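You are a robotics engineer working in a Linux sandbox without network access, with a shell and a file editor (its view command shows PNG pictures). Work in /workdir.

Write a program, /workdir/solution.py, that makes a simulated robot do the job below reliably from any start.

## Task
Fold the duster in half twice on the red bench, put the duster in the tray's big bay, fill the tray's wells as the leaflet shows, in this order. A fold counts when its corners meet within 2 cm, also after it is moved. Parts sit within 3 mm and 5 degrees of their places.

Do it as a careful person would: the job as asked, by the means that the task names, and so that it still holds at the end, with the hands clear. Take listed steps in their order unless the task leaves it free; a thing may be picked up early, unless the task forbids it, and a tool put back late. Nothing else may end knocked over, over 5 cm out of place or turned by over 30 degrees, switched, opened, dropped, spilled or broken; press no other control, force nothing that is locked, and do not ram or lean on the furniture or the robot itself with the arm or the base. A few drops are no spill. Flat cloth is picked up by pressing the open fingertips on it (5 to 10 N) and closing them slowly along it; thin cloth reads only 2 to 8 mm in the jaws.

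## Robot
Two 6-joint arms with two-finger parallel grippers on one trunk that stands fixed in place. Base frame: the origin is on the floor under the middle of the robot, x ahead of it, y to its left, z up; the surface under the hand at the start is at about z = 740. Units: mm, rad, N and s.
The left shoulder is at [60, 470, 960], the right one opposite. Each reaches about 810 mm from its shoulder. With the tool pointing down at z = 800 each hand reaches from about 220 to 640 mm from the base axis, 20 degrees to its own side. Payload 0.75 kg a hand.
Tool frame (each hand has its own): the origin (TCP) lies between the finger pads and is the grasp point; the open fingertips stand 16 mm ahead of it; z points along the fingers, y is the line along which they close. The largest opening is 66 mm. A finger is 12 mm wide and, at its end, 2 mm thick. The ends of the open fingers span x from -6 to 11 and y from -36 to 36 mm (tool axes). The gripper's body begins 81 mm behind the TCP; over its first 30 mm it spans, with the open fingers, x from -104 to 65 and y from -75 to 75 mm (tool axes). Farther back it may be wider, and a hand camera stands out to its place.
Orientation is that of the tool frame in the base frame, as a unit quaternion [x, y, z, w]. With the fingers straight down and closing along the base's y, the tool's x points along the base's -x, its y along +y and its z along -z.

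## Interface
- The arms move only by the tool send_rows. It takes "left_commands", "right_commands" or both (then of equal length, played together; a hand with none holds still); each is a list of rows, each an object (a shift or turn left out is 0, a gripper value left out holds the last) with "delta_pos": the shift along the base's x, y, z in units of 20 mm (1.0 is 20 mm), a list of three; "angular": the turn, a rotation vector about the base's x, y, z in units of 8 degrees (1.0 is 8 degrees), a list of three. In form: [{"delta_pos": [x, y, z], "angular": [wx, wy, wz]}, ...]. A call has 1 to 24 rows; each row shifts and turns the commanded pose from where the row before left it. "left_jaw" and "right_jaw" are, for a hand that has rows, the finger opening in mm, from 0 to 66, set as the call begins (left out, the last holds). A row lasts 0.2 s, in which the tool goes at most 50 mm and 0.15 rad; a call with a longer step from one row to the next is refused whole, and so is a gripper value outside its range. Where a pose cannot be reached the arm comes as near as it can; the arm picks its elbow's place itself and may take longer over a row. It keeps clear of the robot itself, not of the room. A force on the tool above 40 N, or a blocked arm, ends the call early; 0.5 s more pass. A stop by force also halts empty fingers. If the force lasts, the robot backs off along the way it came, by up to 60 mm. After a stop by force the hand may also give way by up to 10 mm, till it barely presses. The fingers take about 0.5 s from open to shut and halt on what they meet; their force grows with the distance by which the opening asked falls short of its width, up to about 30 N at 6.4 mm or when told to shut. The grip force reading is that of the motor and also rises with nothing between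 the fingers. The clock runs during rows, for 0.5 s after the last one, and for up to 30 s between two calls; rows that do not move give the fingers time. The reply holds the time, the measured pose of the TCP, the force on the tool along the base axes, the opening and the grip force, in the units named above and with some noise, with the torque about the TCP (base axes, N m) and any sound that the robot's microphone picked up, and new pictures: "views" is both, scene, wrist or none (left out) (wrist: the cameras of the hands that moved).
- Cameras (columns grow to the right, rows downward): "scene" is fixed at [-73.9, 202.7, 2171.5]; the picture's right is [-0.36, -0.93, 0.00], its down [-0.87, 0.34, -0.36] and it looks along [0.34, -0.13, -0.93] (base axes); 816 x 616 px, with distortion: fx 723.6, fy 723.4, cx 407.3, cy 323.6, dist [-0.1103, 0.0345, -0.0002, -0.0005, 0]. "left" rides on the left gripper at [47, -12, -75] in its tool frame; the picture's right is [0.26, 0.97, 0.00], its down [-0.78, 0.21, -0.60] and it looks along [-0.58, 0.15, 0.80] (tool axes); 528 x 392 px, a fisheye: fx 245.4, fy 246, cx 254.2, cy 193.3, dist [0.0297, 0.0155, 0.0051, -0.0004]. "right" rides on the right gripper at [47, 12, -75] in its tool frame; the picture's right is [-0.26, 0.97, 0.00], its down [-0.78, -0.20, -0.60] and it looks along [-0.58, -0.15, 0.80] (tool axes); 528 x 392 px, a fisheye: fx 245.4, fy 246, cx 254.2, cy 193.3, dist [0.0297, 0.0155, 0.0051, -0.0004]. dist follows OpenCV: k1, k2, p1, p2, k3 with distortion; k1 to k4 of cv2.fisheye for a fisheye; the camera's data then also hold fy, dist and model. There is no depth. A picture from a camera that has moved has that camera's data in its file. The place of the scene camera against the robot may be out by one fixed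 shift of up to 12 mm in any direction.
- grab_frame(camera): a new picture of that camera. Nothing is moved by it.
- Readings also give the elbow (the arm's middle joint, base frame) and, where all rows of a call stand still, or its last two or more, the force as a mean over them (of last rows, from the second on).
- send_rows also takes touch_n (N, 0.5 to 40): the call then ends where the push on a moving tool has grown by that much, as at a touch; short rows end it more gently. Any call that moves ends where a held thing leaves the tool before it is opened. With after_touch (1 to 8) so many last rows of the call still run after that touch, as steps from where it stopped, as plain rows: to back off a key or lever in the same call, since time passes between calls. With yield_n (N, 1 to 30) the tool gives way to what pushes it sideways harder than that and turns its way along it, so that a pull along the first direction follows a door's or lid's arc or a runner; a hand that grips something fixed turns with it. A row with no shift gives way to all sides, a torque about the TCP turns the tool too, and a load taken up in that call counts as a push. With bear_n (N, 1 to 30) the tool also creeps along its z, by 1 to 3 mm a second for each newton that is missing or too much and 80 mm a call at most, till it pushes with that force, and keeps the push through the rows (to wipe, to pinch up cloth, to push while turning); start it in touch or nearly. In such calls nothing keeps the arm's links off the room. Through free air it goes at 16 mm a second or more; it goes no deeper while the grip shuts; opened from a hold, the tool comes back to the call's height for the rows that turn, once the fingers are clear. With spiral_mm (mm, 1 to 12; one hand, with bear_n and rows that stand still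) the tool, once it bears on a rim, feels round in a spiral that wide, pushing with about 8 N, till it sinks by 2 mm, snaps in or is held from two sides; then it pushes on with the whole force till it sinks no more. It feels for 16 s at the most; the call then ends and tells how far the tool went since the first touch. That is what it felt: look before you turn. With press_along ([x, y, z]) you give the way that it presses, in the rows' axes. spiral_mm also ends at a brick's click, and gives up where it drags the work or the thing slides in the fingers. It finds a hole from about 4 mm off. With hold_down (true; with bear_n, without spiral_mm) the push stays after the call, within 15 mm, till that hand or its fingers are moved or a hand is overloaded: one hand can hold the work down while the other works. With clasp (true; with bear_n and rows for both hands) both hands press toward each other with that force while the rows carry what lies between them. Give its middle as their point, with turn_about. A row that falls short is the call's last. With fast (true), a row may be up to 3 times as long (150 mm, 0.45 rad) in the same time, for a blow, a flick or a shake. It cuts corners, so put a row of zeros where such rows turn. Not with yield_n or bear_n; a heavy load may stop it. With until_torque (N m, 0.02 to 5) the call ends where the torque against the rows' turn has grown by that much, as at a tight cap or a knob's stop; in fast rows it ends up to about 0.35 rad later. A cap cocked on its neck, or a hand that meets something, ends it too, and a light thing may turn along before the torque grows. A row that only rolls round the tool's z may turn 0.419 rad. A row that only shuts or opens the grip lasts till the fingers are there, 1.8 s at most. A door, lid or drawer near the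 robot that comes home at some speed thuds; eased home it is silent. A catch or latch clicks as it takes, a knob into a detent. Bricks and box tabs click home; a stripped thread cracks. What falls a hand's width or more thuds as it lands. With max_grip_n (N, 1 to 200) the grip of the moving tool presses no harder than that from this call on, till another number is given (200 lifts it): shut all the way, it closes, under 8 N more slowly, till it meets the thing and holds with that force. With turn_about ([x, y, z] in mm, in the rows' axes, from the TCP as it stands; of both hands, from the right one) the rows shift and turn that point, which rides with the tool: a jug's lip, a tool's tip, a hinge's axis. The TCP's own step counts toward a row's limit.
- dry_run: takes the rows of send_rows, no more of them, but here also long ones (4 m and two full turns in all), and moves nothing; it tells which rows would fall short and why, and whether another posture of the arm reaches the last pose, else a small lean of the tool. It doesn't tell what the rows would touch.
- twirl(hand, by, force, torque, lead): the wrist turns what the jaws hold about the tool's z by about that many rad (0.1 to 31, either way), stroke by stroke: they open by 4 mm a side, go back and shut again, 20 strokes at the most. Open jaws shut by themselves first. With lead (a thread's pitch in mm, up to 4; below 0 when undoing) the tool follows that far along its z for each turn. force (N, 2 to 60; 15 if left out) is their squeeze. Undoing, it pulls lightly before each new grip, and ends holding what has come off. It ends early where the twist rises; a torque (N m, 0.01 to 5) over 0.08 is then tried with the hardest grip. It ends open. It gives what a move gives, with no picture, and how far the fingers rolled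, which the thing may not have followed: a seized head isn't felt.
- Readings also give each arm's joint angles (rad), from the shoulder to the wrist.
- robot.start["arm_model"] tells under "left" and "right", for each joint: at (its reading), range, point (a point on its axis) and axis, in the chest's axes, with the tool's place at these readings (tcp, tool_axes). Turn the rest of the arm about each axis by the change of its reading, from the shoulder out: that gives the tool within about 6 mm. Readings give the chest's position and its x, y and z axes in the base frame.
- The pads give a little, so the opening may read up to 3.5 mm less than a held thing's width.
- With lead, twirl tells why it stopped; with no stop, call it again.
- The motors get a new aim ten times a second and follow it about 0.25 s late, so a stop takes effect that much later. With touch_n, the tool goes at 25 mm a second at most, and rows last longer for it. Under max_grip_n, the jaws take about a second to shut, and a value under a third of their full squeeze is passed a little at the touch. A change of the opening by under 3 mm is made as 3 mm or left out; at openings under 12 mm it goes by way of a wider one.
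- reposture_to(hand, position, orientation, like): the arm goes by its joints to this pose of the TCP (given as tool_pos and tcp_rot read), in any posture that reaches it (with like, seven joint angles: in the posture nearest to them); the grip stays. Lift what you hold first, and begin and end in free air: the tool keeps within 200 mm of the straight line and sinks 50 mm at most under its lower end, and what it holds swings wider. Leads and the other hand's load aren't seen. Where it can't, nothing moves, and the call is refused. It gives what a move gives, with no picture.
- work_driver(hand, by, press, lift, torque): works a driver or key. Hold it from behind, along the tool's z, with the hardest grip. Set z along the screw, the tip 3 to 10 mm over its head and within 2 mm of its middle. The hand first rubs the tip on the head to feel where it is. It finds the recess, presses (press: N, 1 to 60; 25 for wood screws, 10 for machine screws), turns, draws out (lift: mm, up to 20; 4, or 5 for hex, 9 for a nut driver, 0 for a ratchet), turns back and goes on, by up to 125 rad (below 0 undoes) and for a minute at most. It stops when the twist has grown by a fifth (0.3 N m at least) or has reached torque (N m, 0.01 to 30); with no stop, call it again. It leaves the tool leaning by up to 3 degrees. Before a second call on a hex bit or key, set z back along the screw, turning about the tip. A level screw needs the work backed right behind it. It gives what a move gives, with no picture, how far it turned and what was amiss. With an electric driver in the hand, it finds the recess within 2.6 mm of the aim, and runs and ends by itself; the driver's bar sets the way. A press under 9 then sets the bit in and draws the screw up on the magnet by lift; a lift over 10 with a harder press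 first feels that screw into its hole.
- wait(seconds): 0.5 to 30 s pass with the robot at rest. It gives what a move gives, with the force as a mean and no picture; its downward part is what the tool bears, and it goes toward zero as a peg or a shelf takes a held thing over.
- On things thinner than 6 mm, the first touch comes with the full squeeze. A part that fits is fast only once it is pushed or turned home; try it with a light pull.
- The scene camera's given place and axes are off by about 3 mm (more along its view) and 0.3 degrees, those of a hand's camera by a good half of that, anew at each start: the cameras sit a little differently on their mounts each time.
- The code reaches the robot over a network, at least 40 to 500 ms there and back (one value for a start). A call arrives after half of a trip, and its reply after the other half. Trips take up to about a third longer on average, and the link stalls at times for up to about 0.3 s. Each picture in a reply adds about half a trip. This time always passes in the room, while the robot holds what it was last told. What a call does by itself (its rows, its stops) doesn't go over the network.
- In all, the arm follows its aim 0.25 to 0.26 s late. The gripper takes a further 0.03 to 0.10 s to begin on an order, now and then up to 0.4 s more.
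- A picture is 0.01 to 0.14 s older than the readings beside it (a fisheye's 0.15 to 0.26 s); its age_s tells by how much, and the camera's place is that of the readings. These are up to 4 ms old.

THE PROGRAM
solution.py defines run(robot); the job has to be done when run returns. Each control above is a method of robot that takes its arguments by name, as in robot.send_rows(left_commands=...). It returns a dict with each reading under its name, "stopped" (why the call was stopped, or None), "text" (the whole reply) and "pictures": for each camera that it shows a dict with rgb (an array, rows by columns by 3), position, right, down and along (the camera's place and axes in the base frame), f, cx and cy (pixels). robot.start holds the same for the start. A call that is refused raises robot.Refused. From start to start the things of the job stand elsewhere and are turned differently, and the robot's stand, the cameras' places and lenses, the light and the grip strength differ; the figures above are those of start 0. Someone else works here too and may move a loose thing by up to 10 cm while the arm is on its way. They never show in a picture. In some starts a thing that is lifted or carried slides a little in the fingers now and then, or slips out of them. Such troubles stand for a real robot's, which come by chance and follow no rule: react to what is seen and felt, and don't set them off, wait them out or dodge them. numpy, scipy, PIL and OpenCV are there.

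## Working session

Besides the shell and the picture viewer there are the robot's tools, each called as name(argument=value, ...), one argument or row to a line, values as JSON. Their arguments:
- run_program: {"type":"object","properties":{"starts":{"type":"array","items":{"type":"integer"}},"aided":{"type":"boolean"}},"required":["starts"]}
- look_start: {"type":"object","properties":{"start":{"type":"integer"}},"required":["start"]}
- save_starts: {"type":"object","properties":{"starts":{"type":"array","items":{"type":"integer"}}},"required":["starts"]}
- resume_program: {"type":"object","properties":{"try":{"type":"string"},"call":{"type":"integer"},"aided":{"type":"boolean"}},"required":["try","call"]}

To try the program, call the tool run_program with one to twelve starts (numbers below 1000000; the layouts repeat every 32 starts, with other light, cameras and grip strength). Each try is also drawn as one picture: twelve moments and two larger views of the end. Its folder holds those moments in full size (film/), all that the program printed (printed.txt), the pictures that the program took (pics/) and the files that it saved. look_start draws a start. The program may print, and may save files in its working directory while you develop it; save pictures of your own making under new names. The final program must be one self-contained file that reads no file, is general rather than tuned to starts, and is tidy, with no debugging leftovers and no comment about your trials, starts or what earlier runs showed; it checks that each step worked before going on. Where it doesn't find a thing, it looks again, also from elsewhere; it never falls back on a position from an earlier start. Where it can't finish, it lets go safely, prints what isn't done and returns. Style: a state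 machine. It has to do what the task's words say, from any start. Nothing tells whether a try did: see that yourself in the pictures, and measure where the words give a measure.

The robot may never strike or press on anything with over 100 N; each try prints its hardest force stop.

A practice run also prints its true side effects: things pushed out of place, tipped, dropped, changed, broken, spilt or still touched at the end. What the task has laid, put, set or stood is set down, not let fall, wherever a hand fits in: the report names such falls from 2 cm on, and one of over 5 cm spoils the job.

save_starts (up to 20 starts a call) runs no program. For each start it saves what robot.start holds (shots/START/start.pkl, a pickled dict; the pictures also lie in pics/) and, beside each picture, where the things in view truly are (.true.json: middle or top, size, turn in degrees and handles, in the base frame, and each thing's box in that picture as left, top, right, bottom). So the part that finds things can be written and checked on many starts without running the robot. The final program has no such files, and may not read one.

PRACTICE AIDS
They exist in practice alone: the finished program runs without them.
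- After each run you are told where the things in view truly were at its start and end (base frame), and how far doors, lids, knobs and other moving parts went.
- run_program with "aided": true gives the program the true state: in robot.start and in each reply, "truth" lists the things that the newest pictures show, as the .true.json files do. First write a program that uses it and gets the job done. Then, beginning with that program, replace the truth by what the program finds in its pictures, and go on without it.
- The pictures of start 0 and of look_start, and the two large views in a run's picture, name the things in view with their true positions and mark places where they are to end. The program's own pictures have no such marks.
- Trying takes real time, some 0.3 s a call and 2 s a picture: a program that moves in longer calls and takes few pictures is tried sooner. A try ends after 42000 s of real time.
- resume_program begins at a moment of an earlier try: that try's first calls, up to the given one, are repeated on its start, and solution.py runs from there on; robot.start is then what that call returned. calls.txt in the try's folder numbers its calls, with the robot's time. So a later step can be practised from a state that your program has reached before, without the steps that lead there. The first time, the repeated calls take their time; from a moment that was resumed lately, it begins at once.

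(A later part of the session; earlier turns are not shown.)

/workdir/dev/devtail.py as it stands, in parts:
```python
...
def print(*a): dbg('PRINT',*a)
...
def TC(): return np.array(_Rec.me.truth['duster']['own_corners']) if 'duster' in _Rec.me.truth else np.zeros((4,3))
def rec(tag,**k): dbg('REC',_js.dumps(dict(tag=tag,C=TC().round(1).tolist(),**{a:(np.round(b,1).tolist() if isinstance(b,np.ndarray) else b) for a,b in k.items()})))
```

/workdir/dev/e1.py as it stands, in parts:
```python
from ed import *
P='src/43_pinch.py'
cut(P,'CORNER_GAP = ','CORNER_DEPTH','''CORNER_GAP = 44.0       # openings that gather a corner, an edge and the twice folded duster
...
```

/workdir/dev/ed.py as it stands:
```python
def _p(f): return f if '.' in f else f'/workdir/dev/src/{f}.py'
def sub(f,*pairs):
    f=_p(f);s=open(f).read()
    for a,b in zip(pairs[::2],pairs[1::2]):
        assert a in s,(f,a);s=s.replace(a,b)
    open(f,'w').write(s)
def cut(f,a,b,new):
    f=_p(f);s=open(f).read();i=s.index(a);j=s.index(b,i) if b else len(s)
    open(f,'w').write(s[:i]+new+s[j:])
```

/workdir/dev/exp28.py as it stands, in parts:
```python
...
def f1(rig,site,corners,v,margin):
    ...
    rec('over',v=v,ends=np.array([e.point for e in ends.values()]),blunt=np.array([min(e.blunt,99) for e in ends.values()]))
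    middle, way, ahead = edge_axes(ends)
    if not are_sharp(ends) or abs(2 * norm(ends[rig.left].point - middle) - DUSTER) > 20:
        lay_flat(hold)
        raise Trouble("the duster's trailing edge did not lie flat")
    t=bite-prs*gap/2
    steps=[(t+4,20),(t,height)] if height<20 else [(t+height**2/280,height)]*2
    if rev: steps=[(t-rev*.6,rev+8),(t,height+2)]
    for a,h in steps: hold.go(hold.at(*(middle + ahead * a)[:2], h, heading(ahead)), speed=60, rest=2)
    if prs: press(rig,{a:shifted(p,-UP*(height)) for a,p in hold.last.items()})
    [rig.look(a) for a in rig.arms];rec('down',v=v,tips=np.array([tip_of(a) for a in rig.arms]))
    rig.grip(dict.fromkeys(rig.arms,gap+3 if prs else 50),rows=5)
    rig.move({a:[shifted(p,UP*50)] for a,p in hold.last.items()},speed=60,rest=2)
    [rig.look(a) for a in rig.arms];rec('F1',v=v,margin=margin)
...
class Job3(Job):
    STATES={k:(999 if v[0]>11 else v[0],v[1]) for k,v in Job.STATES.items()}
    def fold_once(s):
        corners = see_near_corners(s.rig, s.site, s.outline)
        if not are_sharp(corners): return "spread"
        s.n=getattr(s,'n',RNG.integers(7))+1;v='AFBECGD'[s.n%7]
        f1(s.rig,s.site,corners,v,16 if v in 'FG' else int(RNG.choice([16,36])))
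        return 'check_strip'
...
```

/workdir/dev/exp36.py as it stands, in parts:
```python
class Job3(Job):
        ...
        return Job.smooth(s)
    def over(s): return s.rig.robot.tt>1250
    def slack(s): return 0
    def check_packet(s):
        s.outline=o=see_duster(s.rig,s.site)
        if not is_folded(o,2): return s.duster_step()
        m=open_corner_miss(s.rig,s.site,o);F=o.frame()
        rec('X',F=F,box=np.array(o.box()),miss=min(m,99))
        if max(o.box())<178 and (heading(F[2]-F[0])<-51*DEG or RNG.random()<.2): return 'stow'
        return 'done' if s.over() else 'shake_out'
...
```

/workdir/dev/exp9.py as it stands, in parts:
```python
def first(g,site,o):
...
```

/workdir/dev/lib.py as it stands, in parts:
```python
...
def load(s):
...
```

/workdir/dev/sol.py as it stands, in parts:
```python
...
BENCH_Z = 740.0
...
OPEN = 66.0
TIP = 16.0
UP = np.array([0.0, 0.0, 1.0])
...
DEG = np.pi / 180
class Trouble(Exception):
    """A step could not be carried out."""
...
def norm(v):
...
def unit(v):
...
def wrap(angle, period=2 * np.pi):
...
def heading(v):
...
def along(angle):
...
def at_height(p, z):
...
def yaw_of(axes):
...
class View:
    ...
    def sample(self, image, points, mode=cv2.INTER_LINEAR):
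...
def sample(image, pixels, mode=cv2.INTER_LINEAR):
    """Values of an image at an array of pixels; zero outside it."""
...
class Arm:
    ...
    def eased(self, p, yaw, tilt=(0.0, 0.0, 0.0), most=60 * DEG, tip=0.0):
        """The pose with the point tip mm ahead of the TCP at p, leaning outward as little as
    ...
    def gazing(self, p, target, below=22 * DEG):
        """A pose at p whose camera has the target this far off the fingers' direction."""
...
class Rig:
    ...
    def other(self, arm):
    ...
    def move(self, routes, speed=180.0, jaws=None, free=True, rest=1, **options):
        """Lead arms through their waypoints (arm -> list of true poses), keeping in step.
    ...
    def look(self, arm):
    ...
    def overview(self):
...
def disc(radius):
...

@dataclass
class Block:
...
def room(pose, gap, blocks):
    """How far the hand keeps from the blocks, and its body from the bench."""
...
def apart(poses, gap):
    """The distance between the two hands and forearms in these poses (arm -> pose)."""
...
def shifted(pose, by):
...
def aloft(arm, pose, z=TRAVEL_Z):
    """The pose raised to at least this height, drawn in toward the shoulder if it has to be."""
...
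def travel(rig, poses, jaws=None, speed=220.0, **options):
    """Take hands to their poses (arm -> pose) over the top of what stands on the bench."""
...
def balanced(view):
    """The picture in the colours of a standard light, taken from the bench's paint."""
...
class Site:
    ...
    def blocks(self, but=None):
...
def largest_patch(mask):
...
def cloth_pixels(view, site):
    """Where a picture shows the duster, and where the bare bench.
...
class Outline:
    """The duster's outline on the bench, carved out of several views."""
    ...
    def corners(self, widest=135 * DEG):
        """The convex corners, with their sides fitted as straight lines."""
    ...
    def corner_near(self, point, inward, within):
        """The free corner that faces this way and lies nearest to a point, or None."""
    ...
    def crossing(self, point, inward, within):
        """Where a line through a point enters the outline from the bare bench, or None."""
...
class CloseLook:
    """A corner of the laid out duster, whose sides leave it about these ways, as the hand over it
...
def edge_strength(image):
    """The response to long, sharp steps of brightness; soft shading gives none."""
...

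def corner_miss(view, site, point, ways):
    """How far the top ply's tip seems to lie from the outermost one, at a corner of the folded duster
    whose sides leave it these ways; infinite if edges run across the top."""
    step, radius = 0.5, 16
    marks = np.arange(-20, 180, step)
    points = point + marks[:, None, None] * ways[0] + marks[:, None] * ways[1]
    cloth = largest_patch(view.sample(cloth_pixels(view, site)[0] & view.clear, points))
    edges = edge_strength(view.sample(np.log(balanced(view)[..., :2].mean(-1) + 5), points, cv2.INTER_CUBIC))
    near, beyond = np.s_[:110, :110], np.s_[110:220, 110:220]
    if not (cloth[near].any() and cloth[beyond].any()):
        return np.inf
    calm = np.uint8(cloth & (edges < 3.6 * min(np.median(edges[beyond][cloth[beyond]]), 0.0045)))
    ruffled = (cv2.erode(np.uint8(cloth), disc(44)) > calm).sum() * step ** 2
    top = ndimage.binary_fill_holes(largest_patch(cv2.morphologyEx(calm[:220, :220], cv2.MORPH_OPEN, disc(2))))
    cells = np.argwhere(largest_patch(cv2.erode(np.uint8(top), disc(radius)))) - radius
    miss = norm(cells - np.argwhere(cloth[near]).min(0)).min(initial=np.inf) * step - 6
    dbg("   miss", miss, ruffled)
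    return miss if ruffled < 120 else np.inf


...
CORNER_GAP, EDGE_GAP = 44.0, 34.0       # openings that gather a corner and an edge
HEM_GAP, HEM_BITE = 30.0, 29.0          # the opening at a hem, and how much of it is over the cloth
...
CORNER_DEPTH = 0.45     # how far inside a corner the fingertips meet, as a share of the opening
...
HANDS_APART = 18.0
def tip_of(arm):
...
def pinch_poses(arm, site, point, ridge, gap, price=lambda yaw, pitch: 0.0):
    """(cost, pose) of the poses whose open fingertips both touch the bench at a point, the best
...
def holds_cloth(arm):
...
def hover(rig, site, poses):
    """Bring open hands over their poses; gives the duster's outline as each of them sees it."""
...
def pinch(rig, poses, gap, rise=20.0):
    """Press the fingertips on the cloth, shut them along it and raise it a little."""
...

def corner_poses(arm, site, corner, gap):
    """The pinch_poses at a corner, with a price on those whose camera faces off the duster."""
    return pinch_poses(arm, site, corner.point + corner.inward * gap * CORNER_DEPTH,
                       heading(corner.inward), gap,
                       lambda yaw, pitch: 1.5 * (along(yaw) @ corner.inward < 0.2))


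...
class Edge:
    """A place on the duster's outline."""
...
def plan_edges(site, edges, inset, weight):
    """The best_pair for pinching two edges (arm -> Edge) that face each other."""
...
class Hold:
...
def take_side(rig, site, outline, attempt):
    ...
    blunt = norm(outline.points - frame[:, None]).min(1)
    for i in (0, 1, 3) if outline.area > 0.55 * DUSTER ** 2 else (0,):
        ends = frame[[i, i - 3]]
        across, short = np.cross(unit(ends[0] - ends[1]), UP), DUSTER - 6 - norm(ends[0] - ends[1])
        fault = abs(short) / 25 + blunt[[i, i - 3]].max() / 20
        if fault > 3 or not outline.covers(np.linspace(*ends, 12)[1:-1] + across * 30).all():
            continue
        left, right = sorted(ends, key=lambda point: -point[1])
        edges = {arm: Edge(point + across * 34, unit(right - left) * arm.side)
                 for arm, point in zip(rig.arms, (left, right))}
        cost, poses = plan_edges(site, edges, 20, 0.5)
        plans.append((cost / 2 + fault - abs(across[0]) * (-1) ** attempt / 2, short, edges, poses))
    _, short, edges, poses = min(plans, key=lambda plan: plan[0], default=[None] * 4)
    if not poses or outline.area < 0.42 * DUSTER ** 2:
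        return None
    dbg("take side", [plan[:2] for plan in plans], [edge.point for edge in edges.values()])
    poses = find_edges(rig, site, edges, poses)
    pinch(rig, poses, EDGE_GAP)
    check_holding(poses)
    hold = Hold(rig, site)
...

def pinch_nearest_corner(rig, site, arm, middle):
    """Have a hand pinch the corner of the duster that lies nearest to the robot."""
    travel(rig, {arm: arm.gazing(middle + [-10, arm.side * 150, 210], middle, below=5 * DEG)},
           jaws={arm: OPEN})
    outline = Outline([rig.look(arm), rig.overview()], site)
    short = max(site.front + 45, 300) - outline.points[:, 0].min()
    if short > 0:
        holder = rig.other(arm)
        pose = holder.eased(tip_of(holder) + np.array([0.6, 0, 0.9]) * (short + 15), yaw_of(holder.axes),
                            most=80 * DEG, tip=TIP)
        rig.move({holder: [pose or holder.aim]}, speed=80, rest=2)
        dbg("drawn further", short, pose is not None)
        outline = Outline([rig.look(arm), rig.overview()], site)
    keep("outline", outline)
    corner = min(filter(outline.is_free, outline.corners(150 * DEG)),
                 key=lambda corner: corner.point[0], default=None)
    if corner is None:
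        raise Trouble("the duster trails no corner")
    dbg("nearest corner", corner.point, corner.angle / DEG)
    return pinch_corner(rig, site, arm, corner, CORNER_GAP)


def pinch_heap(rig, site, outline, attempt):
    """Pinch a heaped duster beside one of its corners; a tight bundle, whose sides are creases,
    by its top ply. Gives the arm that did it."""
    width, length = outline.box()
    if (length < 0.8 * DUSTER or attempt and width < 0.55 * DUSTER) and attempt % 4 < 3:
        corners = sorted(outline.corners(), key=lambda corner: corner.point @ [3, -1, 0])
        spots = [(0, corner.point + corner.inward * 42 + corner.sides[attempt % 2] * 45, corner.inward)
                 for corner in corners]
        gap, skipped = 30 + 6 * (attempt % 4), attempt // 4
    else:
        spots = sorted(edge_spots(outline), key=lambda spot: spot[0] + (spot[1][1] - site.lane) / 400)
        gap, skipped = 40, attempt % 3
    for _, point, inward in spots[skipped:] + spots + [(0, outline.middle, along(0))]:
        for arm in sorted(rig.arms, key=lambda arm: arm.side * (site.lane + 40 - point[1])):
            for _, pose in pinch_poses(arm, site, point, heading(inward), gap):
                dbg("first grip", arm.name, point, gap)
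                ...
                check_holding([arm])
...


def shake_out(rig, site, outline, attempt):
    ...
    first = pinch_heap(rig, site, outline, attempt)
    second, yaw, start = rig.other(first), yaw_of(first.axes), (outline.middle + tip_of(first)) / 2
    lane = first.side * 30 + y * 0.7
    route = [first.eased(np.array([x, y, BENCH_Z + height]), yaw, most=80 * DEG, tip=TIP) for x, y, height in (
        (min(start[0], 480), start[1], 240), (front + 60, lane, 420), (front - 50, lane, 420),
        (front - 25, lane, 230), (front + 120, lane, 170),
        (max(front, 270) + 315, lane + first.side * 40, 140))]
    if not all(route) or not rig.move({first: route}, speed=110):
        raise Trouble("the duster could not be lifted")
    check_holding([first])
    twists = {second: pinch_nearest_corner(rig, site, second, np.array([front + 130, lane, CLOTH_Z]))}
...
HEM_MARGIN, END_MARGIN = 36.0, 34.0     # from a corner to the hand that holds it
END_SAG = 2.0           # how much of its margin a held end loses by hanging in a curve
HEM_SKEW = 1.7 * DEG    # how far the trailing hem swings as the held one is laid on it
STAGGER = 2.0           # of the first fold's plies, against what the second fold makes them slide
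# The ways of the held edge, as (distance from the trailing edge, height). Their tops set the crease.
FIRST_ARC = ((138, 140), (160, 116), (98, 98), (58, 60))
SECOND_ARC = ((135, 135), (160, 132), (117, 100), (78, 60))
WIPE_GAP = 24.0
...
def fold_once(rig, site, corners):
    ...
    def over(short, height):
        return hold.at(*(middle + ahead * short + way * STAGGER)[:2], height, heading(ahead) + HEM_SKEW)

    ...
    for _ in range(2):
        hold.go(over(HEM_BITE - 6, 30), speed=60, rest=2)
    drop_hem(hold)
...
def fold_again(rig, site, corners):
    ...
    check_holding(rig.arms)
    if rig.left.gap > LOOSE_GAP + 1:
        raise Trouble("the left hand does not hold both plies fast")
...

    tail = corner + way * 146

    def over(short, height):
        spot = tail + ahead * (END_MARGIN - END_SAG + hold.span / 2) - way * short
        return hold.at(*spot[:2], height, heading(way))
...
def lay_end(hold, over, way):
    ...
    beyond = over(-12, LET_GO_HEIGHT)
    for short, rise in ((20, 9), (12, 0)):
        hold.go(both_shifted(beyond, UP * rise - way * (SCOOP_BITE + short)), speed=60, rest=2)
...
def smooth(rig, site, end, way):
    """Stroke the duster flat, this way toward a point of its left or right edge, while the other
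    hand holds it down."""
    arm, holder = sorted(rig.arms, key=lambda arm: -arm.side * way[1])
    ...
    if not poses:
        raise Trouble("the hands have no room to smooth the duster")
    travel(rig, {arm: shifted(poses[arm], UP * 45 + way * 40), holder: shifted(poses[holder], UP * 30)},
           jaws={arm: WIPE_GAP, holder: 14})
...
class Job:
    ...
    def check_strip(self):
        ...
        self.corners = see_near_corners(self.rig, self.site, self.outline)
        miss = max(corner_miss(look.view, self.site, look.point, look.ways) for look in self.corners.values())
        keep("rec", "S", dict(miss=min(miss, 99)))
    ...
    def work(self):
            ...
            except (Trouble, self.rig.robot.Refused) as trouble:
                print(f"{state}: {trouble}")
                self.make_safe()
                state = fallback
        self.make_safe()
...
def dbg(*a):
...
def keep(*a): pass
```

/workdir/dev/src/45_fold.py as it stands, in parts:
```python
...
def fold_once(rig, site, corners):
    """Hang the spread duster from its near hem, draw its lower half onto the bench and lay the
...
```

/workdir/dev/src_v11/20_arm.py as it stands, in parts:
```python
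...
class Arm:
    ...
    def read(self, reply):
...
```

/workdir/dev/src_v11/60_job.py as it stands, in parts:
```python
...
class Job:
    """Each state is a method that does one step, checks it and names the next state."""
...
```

```bash
cd /workdir/dev; cat > e2.py <<'E'
from ed import *
sub('45_fold',
'''        edges = {arm: Edge(point + across * 34, unit(right - left) * arm.side)
                 for arm, point in zip(rig.arms, (left, right))}
        cost, poses = plan_edges(site, edges, 20, 0.5)
''','''        inward = unit(right - left)
        edges = {arm: Edge(outline.crossing(point + across * 34, inward * arm.side, 45), inward * arm.side)
                 for arm, point in zip(rig.arms, (left, right))}
        if any(edge.point is None for edge in edges.values()):
            continue
        cost, poses = plan_edges(site, edges, 20, 0.5)
''',
'''HEM_SKEW = 1.7 * DEG    # how far the trailing hem swings as the held one is laid on it
STAGGER = 2.0           # of the first fold's plies, against what the second fold makes them slide
''','''HEM_SHORT = 21.0        # how far short of the trailing hem the hands let go of the held one
STAGGER = -1.0          # of the first fold's plies along the hem
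''',
'END_SAG = 2.0','END_SAG = 3.5',
'SECOND_ARC = ((135, 135), (160, 132),','SECOND_ARC = ((135, 133), (160, 130),',
'heading(ahead) + HEM_SKEW)','heading(ahead))',
'over(HEM_BITE - 6, 30)','over(HEM_SHORT, 30)',
'LOOSE_GAP + 1:','LOOSE_GAP + 0.3:',
'''- 2)

    tail = corner + way * 146
''','''- 2)
    tail = corner + way * min(146, site.strip_y - 6 - corner[1])
''',
'((20, 9), (12, 0))','((23, 9), (15, 0))',
'''        raise Trouble("the hands have no room to smooth the duster")
''','''        return
''',
'''    hand holds it down."""''','''    hand holds it down; nothing is done where the hands have no room for that."""''',
'''    second, yaw, start = rig.other(first), yaw_of(first.axes), (outline.middle + tip_of(first)) / 2
    lane = first.side * 30 + y * 0.7
    route = [first.eased(np.array([x, y, BENCH_Z + height]), yaw, most=80 * DEG, tip=TIP) for x, y, height in (
        (min(start[0], 480), start[1], 240), (front + 60, lane, 420), (front - 50, lane, 420),
        (front - 25, lane, 230), (front + 120, lane, 170),
        (max(front, 270) + 315, lane + first.side * 40, 140))]
    if not all(route) or not rig.move({first: route}, speed=110):
''','''    second, yaw, start = rig.other(first), yaw_of(first.axes), (outline.middle + tip_of(first)) / 2
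    lane = first.side * 30 + y * 0.7
    route = [first.eased(np.array([x, y, BENCH_Z + height]), yaw, most=80 * DEG, tip=TIP) for x, y, height in (
        (min(start[0], 480), start[1], 240), (front + 60, lane, 420), (front - 50, lane, 420),
        (front - 25, lane, 230), (front + 120, lane, 170),
        (max(front, 270) + 315, lane + first.side * 40, 140))]
    route[0] = route[0] or aloft(first, first.aim, BENCH_Z + 240)
    if not all(route) or not rig.move({first: route}, speed=110):
''')
cut('45_fold','def pinch_nearest_corner','def pinch_heap','''def drag(rig, site, holder, step):
    """Move the one hand that holds the duster by this step, if it has reach and room for that."""
    pose = holder.eased(tip_of(holder) + step, yaw_of(holder.axes), most=80 * DEG, tip=TIP)
    dbg("drag", np.array(step), pose is not None and room(pose, 10, site.blocks()))
    return pose and room(pose, 10, site.blocks()) > 10 and rig.move({holder: [pose]}, speed=80, rest=2)


def see_nearest_corner(rig, site, arm, middle):
    """The corner that the duster trails nearest to the robot, while the other hand holds it."""
    travel(rig, {arm: arm.gazing(middle + [-10, arm.side * 150, 210], middle, below=5 * DEG)},
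           jaws={arm: OPEN})
    outline = Outline([rig.look(arm), rig.overview()], site)
    short = max(site.front + 45, 300) - outline.points[:, 0].min()
    if short > 0 and drag(rig, site, rig.other(arm), np.array([0.6, 0, 0.9]) * (short + 15)):
        outline = Outline([rig.look(arm), rig.overview()], site)
    keep("outline", outline)
    corner = min(filter(outline.is_free, outline.corners(150 * DEG)),
                 key=lambda corner: corner.point[0], default=None)
    if corner is None or corner.point[0] > tip_of(rig.other(arm))[0] - 40:
        raise Trouble("the duster trails no corner")
    dbg("nearest corner", corner.point, corner.angle / DEG)
    return corner


def pinch_nearest_corner(rig, site, arm, middle):
    """Pinch the nearest corner, the other hand making way or bringing it nearer if need be.
    Gives the hand's heading less that of the corner's diagonal."""
    holder = rig.other(arm)
    for attempt in range(3):
        corner = see_nearest_corner(rig, site, arm, middle)
        choices = corner_poses(arm, site, corner)
        pose = next((pose for _, pose in choices
                     if all(apart({arm: shifted(pose, UP * rise), holder: holder.aim}, OPEN) > HANDS_APART
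                            for rise in (0, 50, 100))), None)
        if pose:
            seen = pinch_corner(rig, site, arm, corner, pose)
            if holds_cloth(arm):
                return wrap(yaw_of(pose[1]) - heading(seen.inward))
            continue
        aside = (holder if choices else arm).side * 90
        steps = [np.array([30, aside, BENCH_Z + height - tip_of(holder)[2]]) for height in (85, 140)]
        if attempt == 2 or not any(drag(rig, site, holder, step) for step in steps):
            break
    raise Trouble(f"the {arm.name} hand can't get hold of the duster's corner")


''')
cut('43_pinch','def corner_poses','@dataclass','''def corner_poses(arm, site, corner):
    """The pinch_poses at a corner, with a price on those whose camera faces off the duster."""
    return pinch_poses(arm, site, corner.point + corner.inward * CORNER_GAP * CORNER_DEPTH,
                       heading(corner.inward), CORNER_GAP,
                       lambda yaw, pitch: 1.5 * (along(yaw) @ corner.inward < 0.2))


def pinch_corner(rig, site, arm, corner, pose):
    """Pinch a corner where a close look from over this pose shows it; gives it as seen."""
    seen = hover(rig, site, {arm: pose})[arm].corner_near(corner.point, corner.inward, 30) or corner
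    dbg("   close look", arm.name, seen.point - corner.point, round(seen.angle / DEG))
    pinch(rig, {arm: shifted(pose, at_height(seen.point - corner.point, 0))}, CORNER_GAP)
    return seen


''')
cut('40_cloth','def corner_miss',None,'''class TopPly:
    """The top of the folded duster, as a close look at one of its corners shows it."""

    STEP = 0.5

    def __init__(self, view, site, point, ways):
        marks = np.arange(-20, 180, self.STEP)
        points = point + marks[:, None, None] * ways[0] + marks[:, None] * ways[1]
        self.cloth = largest_patch(view.sample(cloth_pixels(view, site)[0] & view.clear, points))
        self.shade = view.sample(np.log(balanced(view)[..., :2].mean(-1) + 5), points, cv2.INTER_CUBIC)

    def miss(self):
        """How far its tip seems to lie from the outermost one."""
        cloth, edges, radius = self.cloth, edge_strength(self.shade), 16
        near, beyond = np.s_[:110, :110], np.s_[110:220, 110:220]
        if not (cloth[near].any() and cloth[beyond].any()):
            return np.inf
        calm = np.uint8(cloth & (edges < 3.6 * min(np.median(edges[beyond][cloth[beyond]]), 0.0045)))
        top = ndimage.binary_fill_holes(largest_patch(cv2.morphologyEx(calm[:220, :220], cv2.MORPH_OPEN, disc(2))))
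        cells = np.argwhere(largest_patch(cv2.erode(np.uint8(top), disc(radius)))) - radius
        return norm(cells - np.argwhere(cloth[near]).min(0)).min(initial=np.inf) * self.STEP - 6

    def ruffle(self):
        """The strength of the boldest edge that runs across its middle, as where a ply is turned back."""
        edges = edge_strength(cv2.resize(self.shade, None, fx=0.5, fy=0.5, interpolation=cv2.INTER_AREA))
        return edges[cv2.erode(np.uint8(self.cloth[::2, ::2]), disc(30)) > 0].max(initial=0)


def open_corner_miss(rig, site, outline):
    """How far apart the twice folded duster's four corners seem to lie, by a close look from outside,
    which lets a raised tip count too; infinite if the corner is blunt or the top is ruffled."""
    arm, frame = rig.left, outline.frame()
    ways = unit(frame[[3, 1]] - frame[0])
    pose = arm.eased(frame[0] + ways.sum(0) * 6 + UP * 34, heading(ways.sum(0)), tip=TIP)
    if abs(heading(ways[0])) > 33 * DEG or not pose or room(pose, OPEN, site.blocks()) < 5:
        return np.inf
    travel(rig, {arm: pose}, jaws={arm: OPEN})
    view = rig.look(arm)
    keep("peek", frame, TC(), "X", 0)
    travel(rig, {arm: arm.rest})
    top, blunt = TopPly(view, site, frame[0], ways), CloseLook(view, site, frame[0], ways).blunt
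    dbg("   miss", top.miss(), top.ruffle() * 1000, blunt)
    return top.miss() if blunt < 5 and top.ruffle() < 0.02 else np.inf
''')
sub('60_job','corner_miss(look.view, self.site, look.point, look.ways) for','TopPly(look.view, self.site, look.point, look.ways).miss() for',
'''                print(f"{state}: {trouble}")
''','''                print(f"{state}: {trouble}")
                self.setbacks += 1
''')
E
python3 e2.py; ./build.sh; cat > t16.py <<'E'
import pickle,sys,time,glob,json
from lib import *
import sol
from sol import unit,norm
D=[d for f in sorted(glob.glob('/workdir/tmp/pk/*.pkl')) for d in pickle.load(open(f,'rb'))]
R=[]
for d in D:
    if d['tag']=='X' and d['a']==0 and d['view'] is not None:
        F=d['F'];C=d['C'];W=unit(F[[3,1]]-F[0])
        T=sol.TopPly(d['view'],d['site'],F[0],W)
        try: blunt=sol.CloseLook(d['view'],d['site'],F[0],W).blunt
        except sol.Trouble: blunt=99
        box=max(cv2.minAreaRect(np.float32(d['ol'][:,:2]))[1])
        L=(C-F[0])@np.r_[W,[[0,0,1]]].T;L=L[np.argsort(L[:,2])]
        d.update(miss=T.miss(),ruf=T.ruffle()*1000,blunt=blunt,box=box,L=L,sp=norm(C[:,None]-C).max(),sp2=norm((C[:,None]-C)[...,:2]).max(),adj=norm(C-np.roll(C,1,0)).max());R.append(d)
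if __name__=='__main__':
  print(len(R),sum(d['sp']<=20 for d in R))
  for d in sorted(R,key=lambda d:d['miss']):
    if 0<=d['miss']<19: print(d['run'],d['st'],d['i'],'miss %4.1f box %.0f blunt %4.1f ruf %2.0f sp %2.0f adj %2.0f 2d %2.0f'%(d['miss'],d['box'],d['blunt'],d['ruf'],d['sp'],d['adj'],d['sp2']),'BAD' if d['sp']>20 else '   ',d['L'].round().astype(int).tolist() if d['sp']>20 else '')
E
python3 t16.py
```

```text
78 29
059 187 688 miss  3.6 box 165 blunt  0.8 ruf 70 sp 198 adj 198 2d 197 BAD [[-6, 5, -1], [-4, 2, 2], [-4, 3, 3], [143, 132, 7]]
059 181 295 miss  3.6 box 165 blunt  2.4 ruf 74 sp 141 adj 141 2d 140 BAD [[-4, 7, -1], [1, 6, 0], [94, 102, 2], [-5, -1, 6]]
059 184 565 miss  4.3 box 170 blunt  5.2 ruf 12 sp 19 adj 19 2d 18     
057 133 276 miss  4.3 box 177 blunt  4.2 ruf 26 sp 40 adj 40 2d 40 BAD [[-4, 19, -1], [-7, 8, 0], [9, 2, 2], [32, 3, 3]]
058 177 567 miss  5.7 box 163 blunt  0.7 ruf  9 sp 13 adj 10 2d  7     
059 180 298 miss  5.7 box 163 blunt  2.3 ruf 15 sp 11 adj 11 2d  7     
055 106 242 miss  6.1 box 172 blunt  3.2 ruf  8 sp 21 adj 21 2d 18 BAD [[6, 13, -1], [8, 14, 0], [3, -3, 11], [7, 3, 14]]
056 123 359 miss  6.3 box 170 blunt  5.4 ruf 72 sp 127 adj 127 2d 127 BAD [[-1, 8, -1], [37, 126, 1], [7, 3, 3], [1, 1, 4]]
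055 111 262 miss  6.7 box 164 blunt  5.2 ruf 12 sp 13 adj 10 2d 10     
056 120 590 miss  6.7 box 164 blunt  3.0 ruf 25 sp 200 adj 200 2d 200 BAD [[13, 9, -1], [8, 17, 1], [5, 13, 7], [154, 149, 13]]
057 124 239 miss  7.2 box 163 blunt  3.3 ruf 15 sp 15 adj 13 2d  7     
059 183 438 miss  7.5 box 162 blunt  5.6 ruf 10 sp 21 adj 21 2d 20 BAD [[-4, 9, -1], [-5, 12, 3], [4, -5, 7], [0, -5, 8]]
058 176 215 miss  7.6 box 164 blunt  3.8 ruf 14 sp 17 adj 17 2d  9     
057 129 207 miss  7.8 box 161 blunt  5.9 ruf 11 sp 12 adj 12 2d  9     
059 183 733 miss  8.0 box 162 blunt  6.2 ruf  8 sp 23 adj 23 2d 21 BAD [[-4, 10, -1], [-7, 13, 3], [10, 0, 11], [0, -2, 11]]
057 126 301 miss  8.9 box 163 blunt  3.1 ruf  7 sp 13 adj 13 2d  7     
059 188 241 miss  9.2 box 166 blunt  0.2 ruf 14 sp 12 adj  9 2d 12     
057 155 306 miss  9.5 box 162 blunt  2.6 ruf 12 sp 13 adj 11 2d  6     
055 107 723 miss  9.7 box 163 blunt  0.3 ruf 11 sp 18 adj 18 2d 12     
055 106 441 miss 11.1 box 165 blunt  1.9 ruf 15 sp 12 adj 11 2d  6     
058 171 400 miss 11.1 box 165 blunt  3.4 ruf 14 sp 17 adj 17 2d  7     
058 175 808 miss 11.2 box 173 blunt -1.4 ruf 161 sp 77 adj 77 2d 77 BAD [[3, 0, -1], [-3, 30, -1], [5, 25, 1], [17, 77, 6]]
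057 129 409 miss 11.7 box 165 blunt  5.1 ruf 15 sp 14 adj 14 2d 12     
055 105 261 miss 11.9 box 172 blunt  1.3 ruf 13 sp 25 adj 24 2d 24 BAD [[4, 22, -1], [12, 21, -1], [5, -2, 6], [14, 4, 10]]
055 105 475 miss 12.0 box 164 blunt  0.2 ruf 22 sp 21 adj 21 2d 21 BAD [[2, 0, -1], [17, 14, 1], [4, -1, 6], [4, 7, 11]]
055 107 557 miss 12.0 box 163 blunt -0.4 ruf 15 sp 18 adj 18 2d  9     
059 179 824 miss 12.3 box 165 blunt  5.7 ruf  8 sp 19 adj 19 2d 17     
057 155 474 miss 12.4 box 160 blunt  1.8 ruf 11 sp 16 adj 16 2d  7     
057 127 240 miss 13.1 box 163 blunt  2.1 ruf 12 sp 18 adj 18 2d 13     
057 132 424 miss 13.4 box 167 blunt  3.8 ruf 17 sp 23 adj 21 2d 22 BAD [[5, 19, -1], [3, 22, 0], [6, 0, 6], [12, 5, 9]]
055 107 300 miss 13.5 box 171 blunt  1.8 ruf  9 sp 21 adj 21 2d 19 BAD [[5, 4, 0], [11, -2, 0], [-4, 2, 2], [15, 1, 11]]
058 172 615 miss 13.6 box 163 blunt  0.6 ruf 14 sp 18 adj 18 2d 10     
056 122 407 miss 13.7 box 174 blunt  1.4 ruf 15 sp 23 adj 21 2d 23 BAD [[-1, -1, -1], [0, 22, -1], [6, 18, 0], [0, 12, 16]]
059 189 603 miss 14.2 box 166 blunt  1.0 ruf 16 sp 24 adj 24 2d 15 BAD [[1, -1, -1], [3, -3, 5], [14, 3, 16], [12, 5, 19]]
055 100 398 miss 14.5 box 164 blunt  1.0 ruf  7 sp 17 adj 17 2d 10     
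057 137 540 miss 15.2 box 173 blunt -0.3 ruf 15 sp 31 adj 31 2d 27 BAD [[6, -1, -1], [3, 26, -1], [10, 23, -1], [20, 6, 14]]
057 131 425 miss 15.5 box 166 blunt  3.2 ruf 10 sp 11 adj 11 2d  9     
059 181 836 miss 15.7 box 165 blunt  2.6 ruf 17 sp 16 adj 13 2d 13     
059 186 663 miss 16.7 box 163 blunt  0.9 ruf 17 sp 15 adj 15 2d  8     
057 128 229 miss 17.3 box 163 blunt  2.0 ruf 11 sp 21 adj 21 2d 14 BAD [[2, 6, -1], [3, 4, -1], [7, 2, 6], [16, 7, 14]]
055 110 291 miss 17.3 box 171 blunt  3.7 ruf 17 sp 19 adj 19 2d 16     
055 109 513 miss 17.8 box 170 blunt  0.2 ruf 11 sp 15 adj 15 2d 14     
055 106 734 miss 18.6 box 165 blunt  0.7 ruf 18 sp 19 adj 19 2d 11     
059 178 900 miss 18.8 box 170 blunt  3.3 ruf 15 sp 21 adj 21 2d 18 BAD [[12, 6, -1], [5, 7, 2], [12, 9, 11], [21, 1, 14]]
```

```bash
cd /workdir/dev; rm -f ../runs/05[0-7]_start*/pics*.pkl ../runs/04*_start*/pics*.pkl; du -sh /workdir; python3 - <<'E'
s=open('exp36.py').read()
s=s.replace("    def over(s)","""    def fold_once(s):
        global STAGGER,HEM_SHORT
        STAGGER,HEM_SHORT=RNG.uniform(-4,2),RNG.uniform(17,24);rec('par',v=np.array([STAGGER,HEM_SHORT]))
        return Job.fold_once(s)
    def over(s)""").replace("(heading(F[2]-F[0])<-51*DEG or RNG.random()<.2)","(heading(F[2]-F[0])<-55*DEG or RNG.random()<.2)")
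open('exp37.py','w').write(s)
E
./build.sh exp37.py; python3 lint.py
```

```text
3.2G	/workdir
UNDEFINED fold_once RNG
UNDEFINED check_packet RNG
unused ['_b64', '_time', '_zl', 'lattice', 'restore']
unused attrs ['__getattr__']
```

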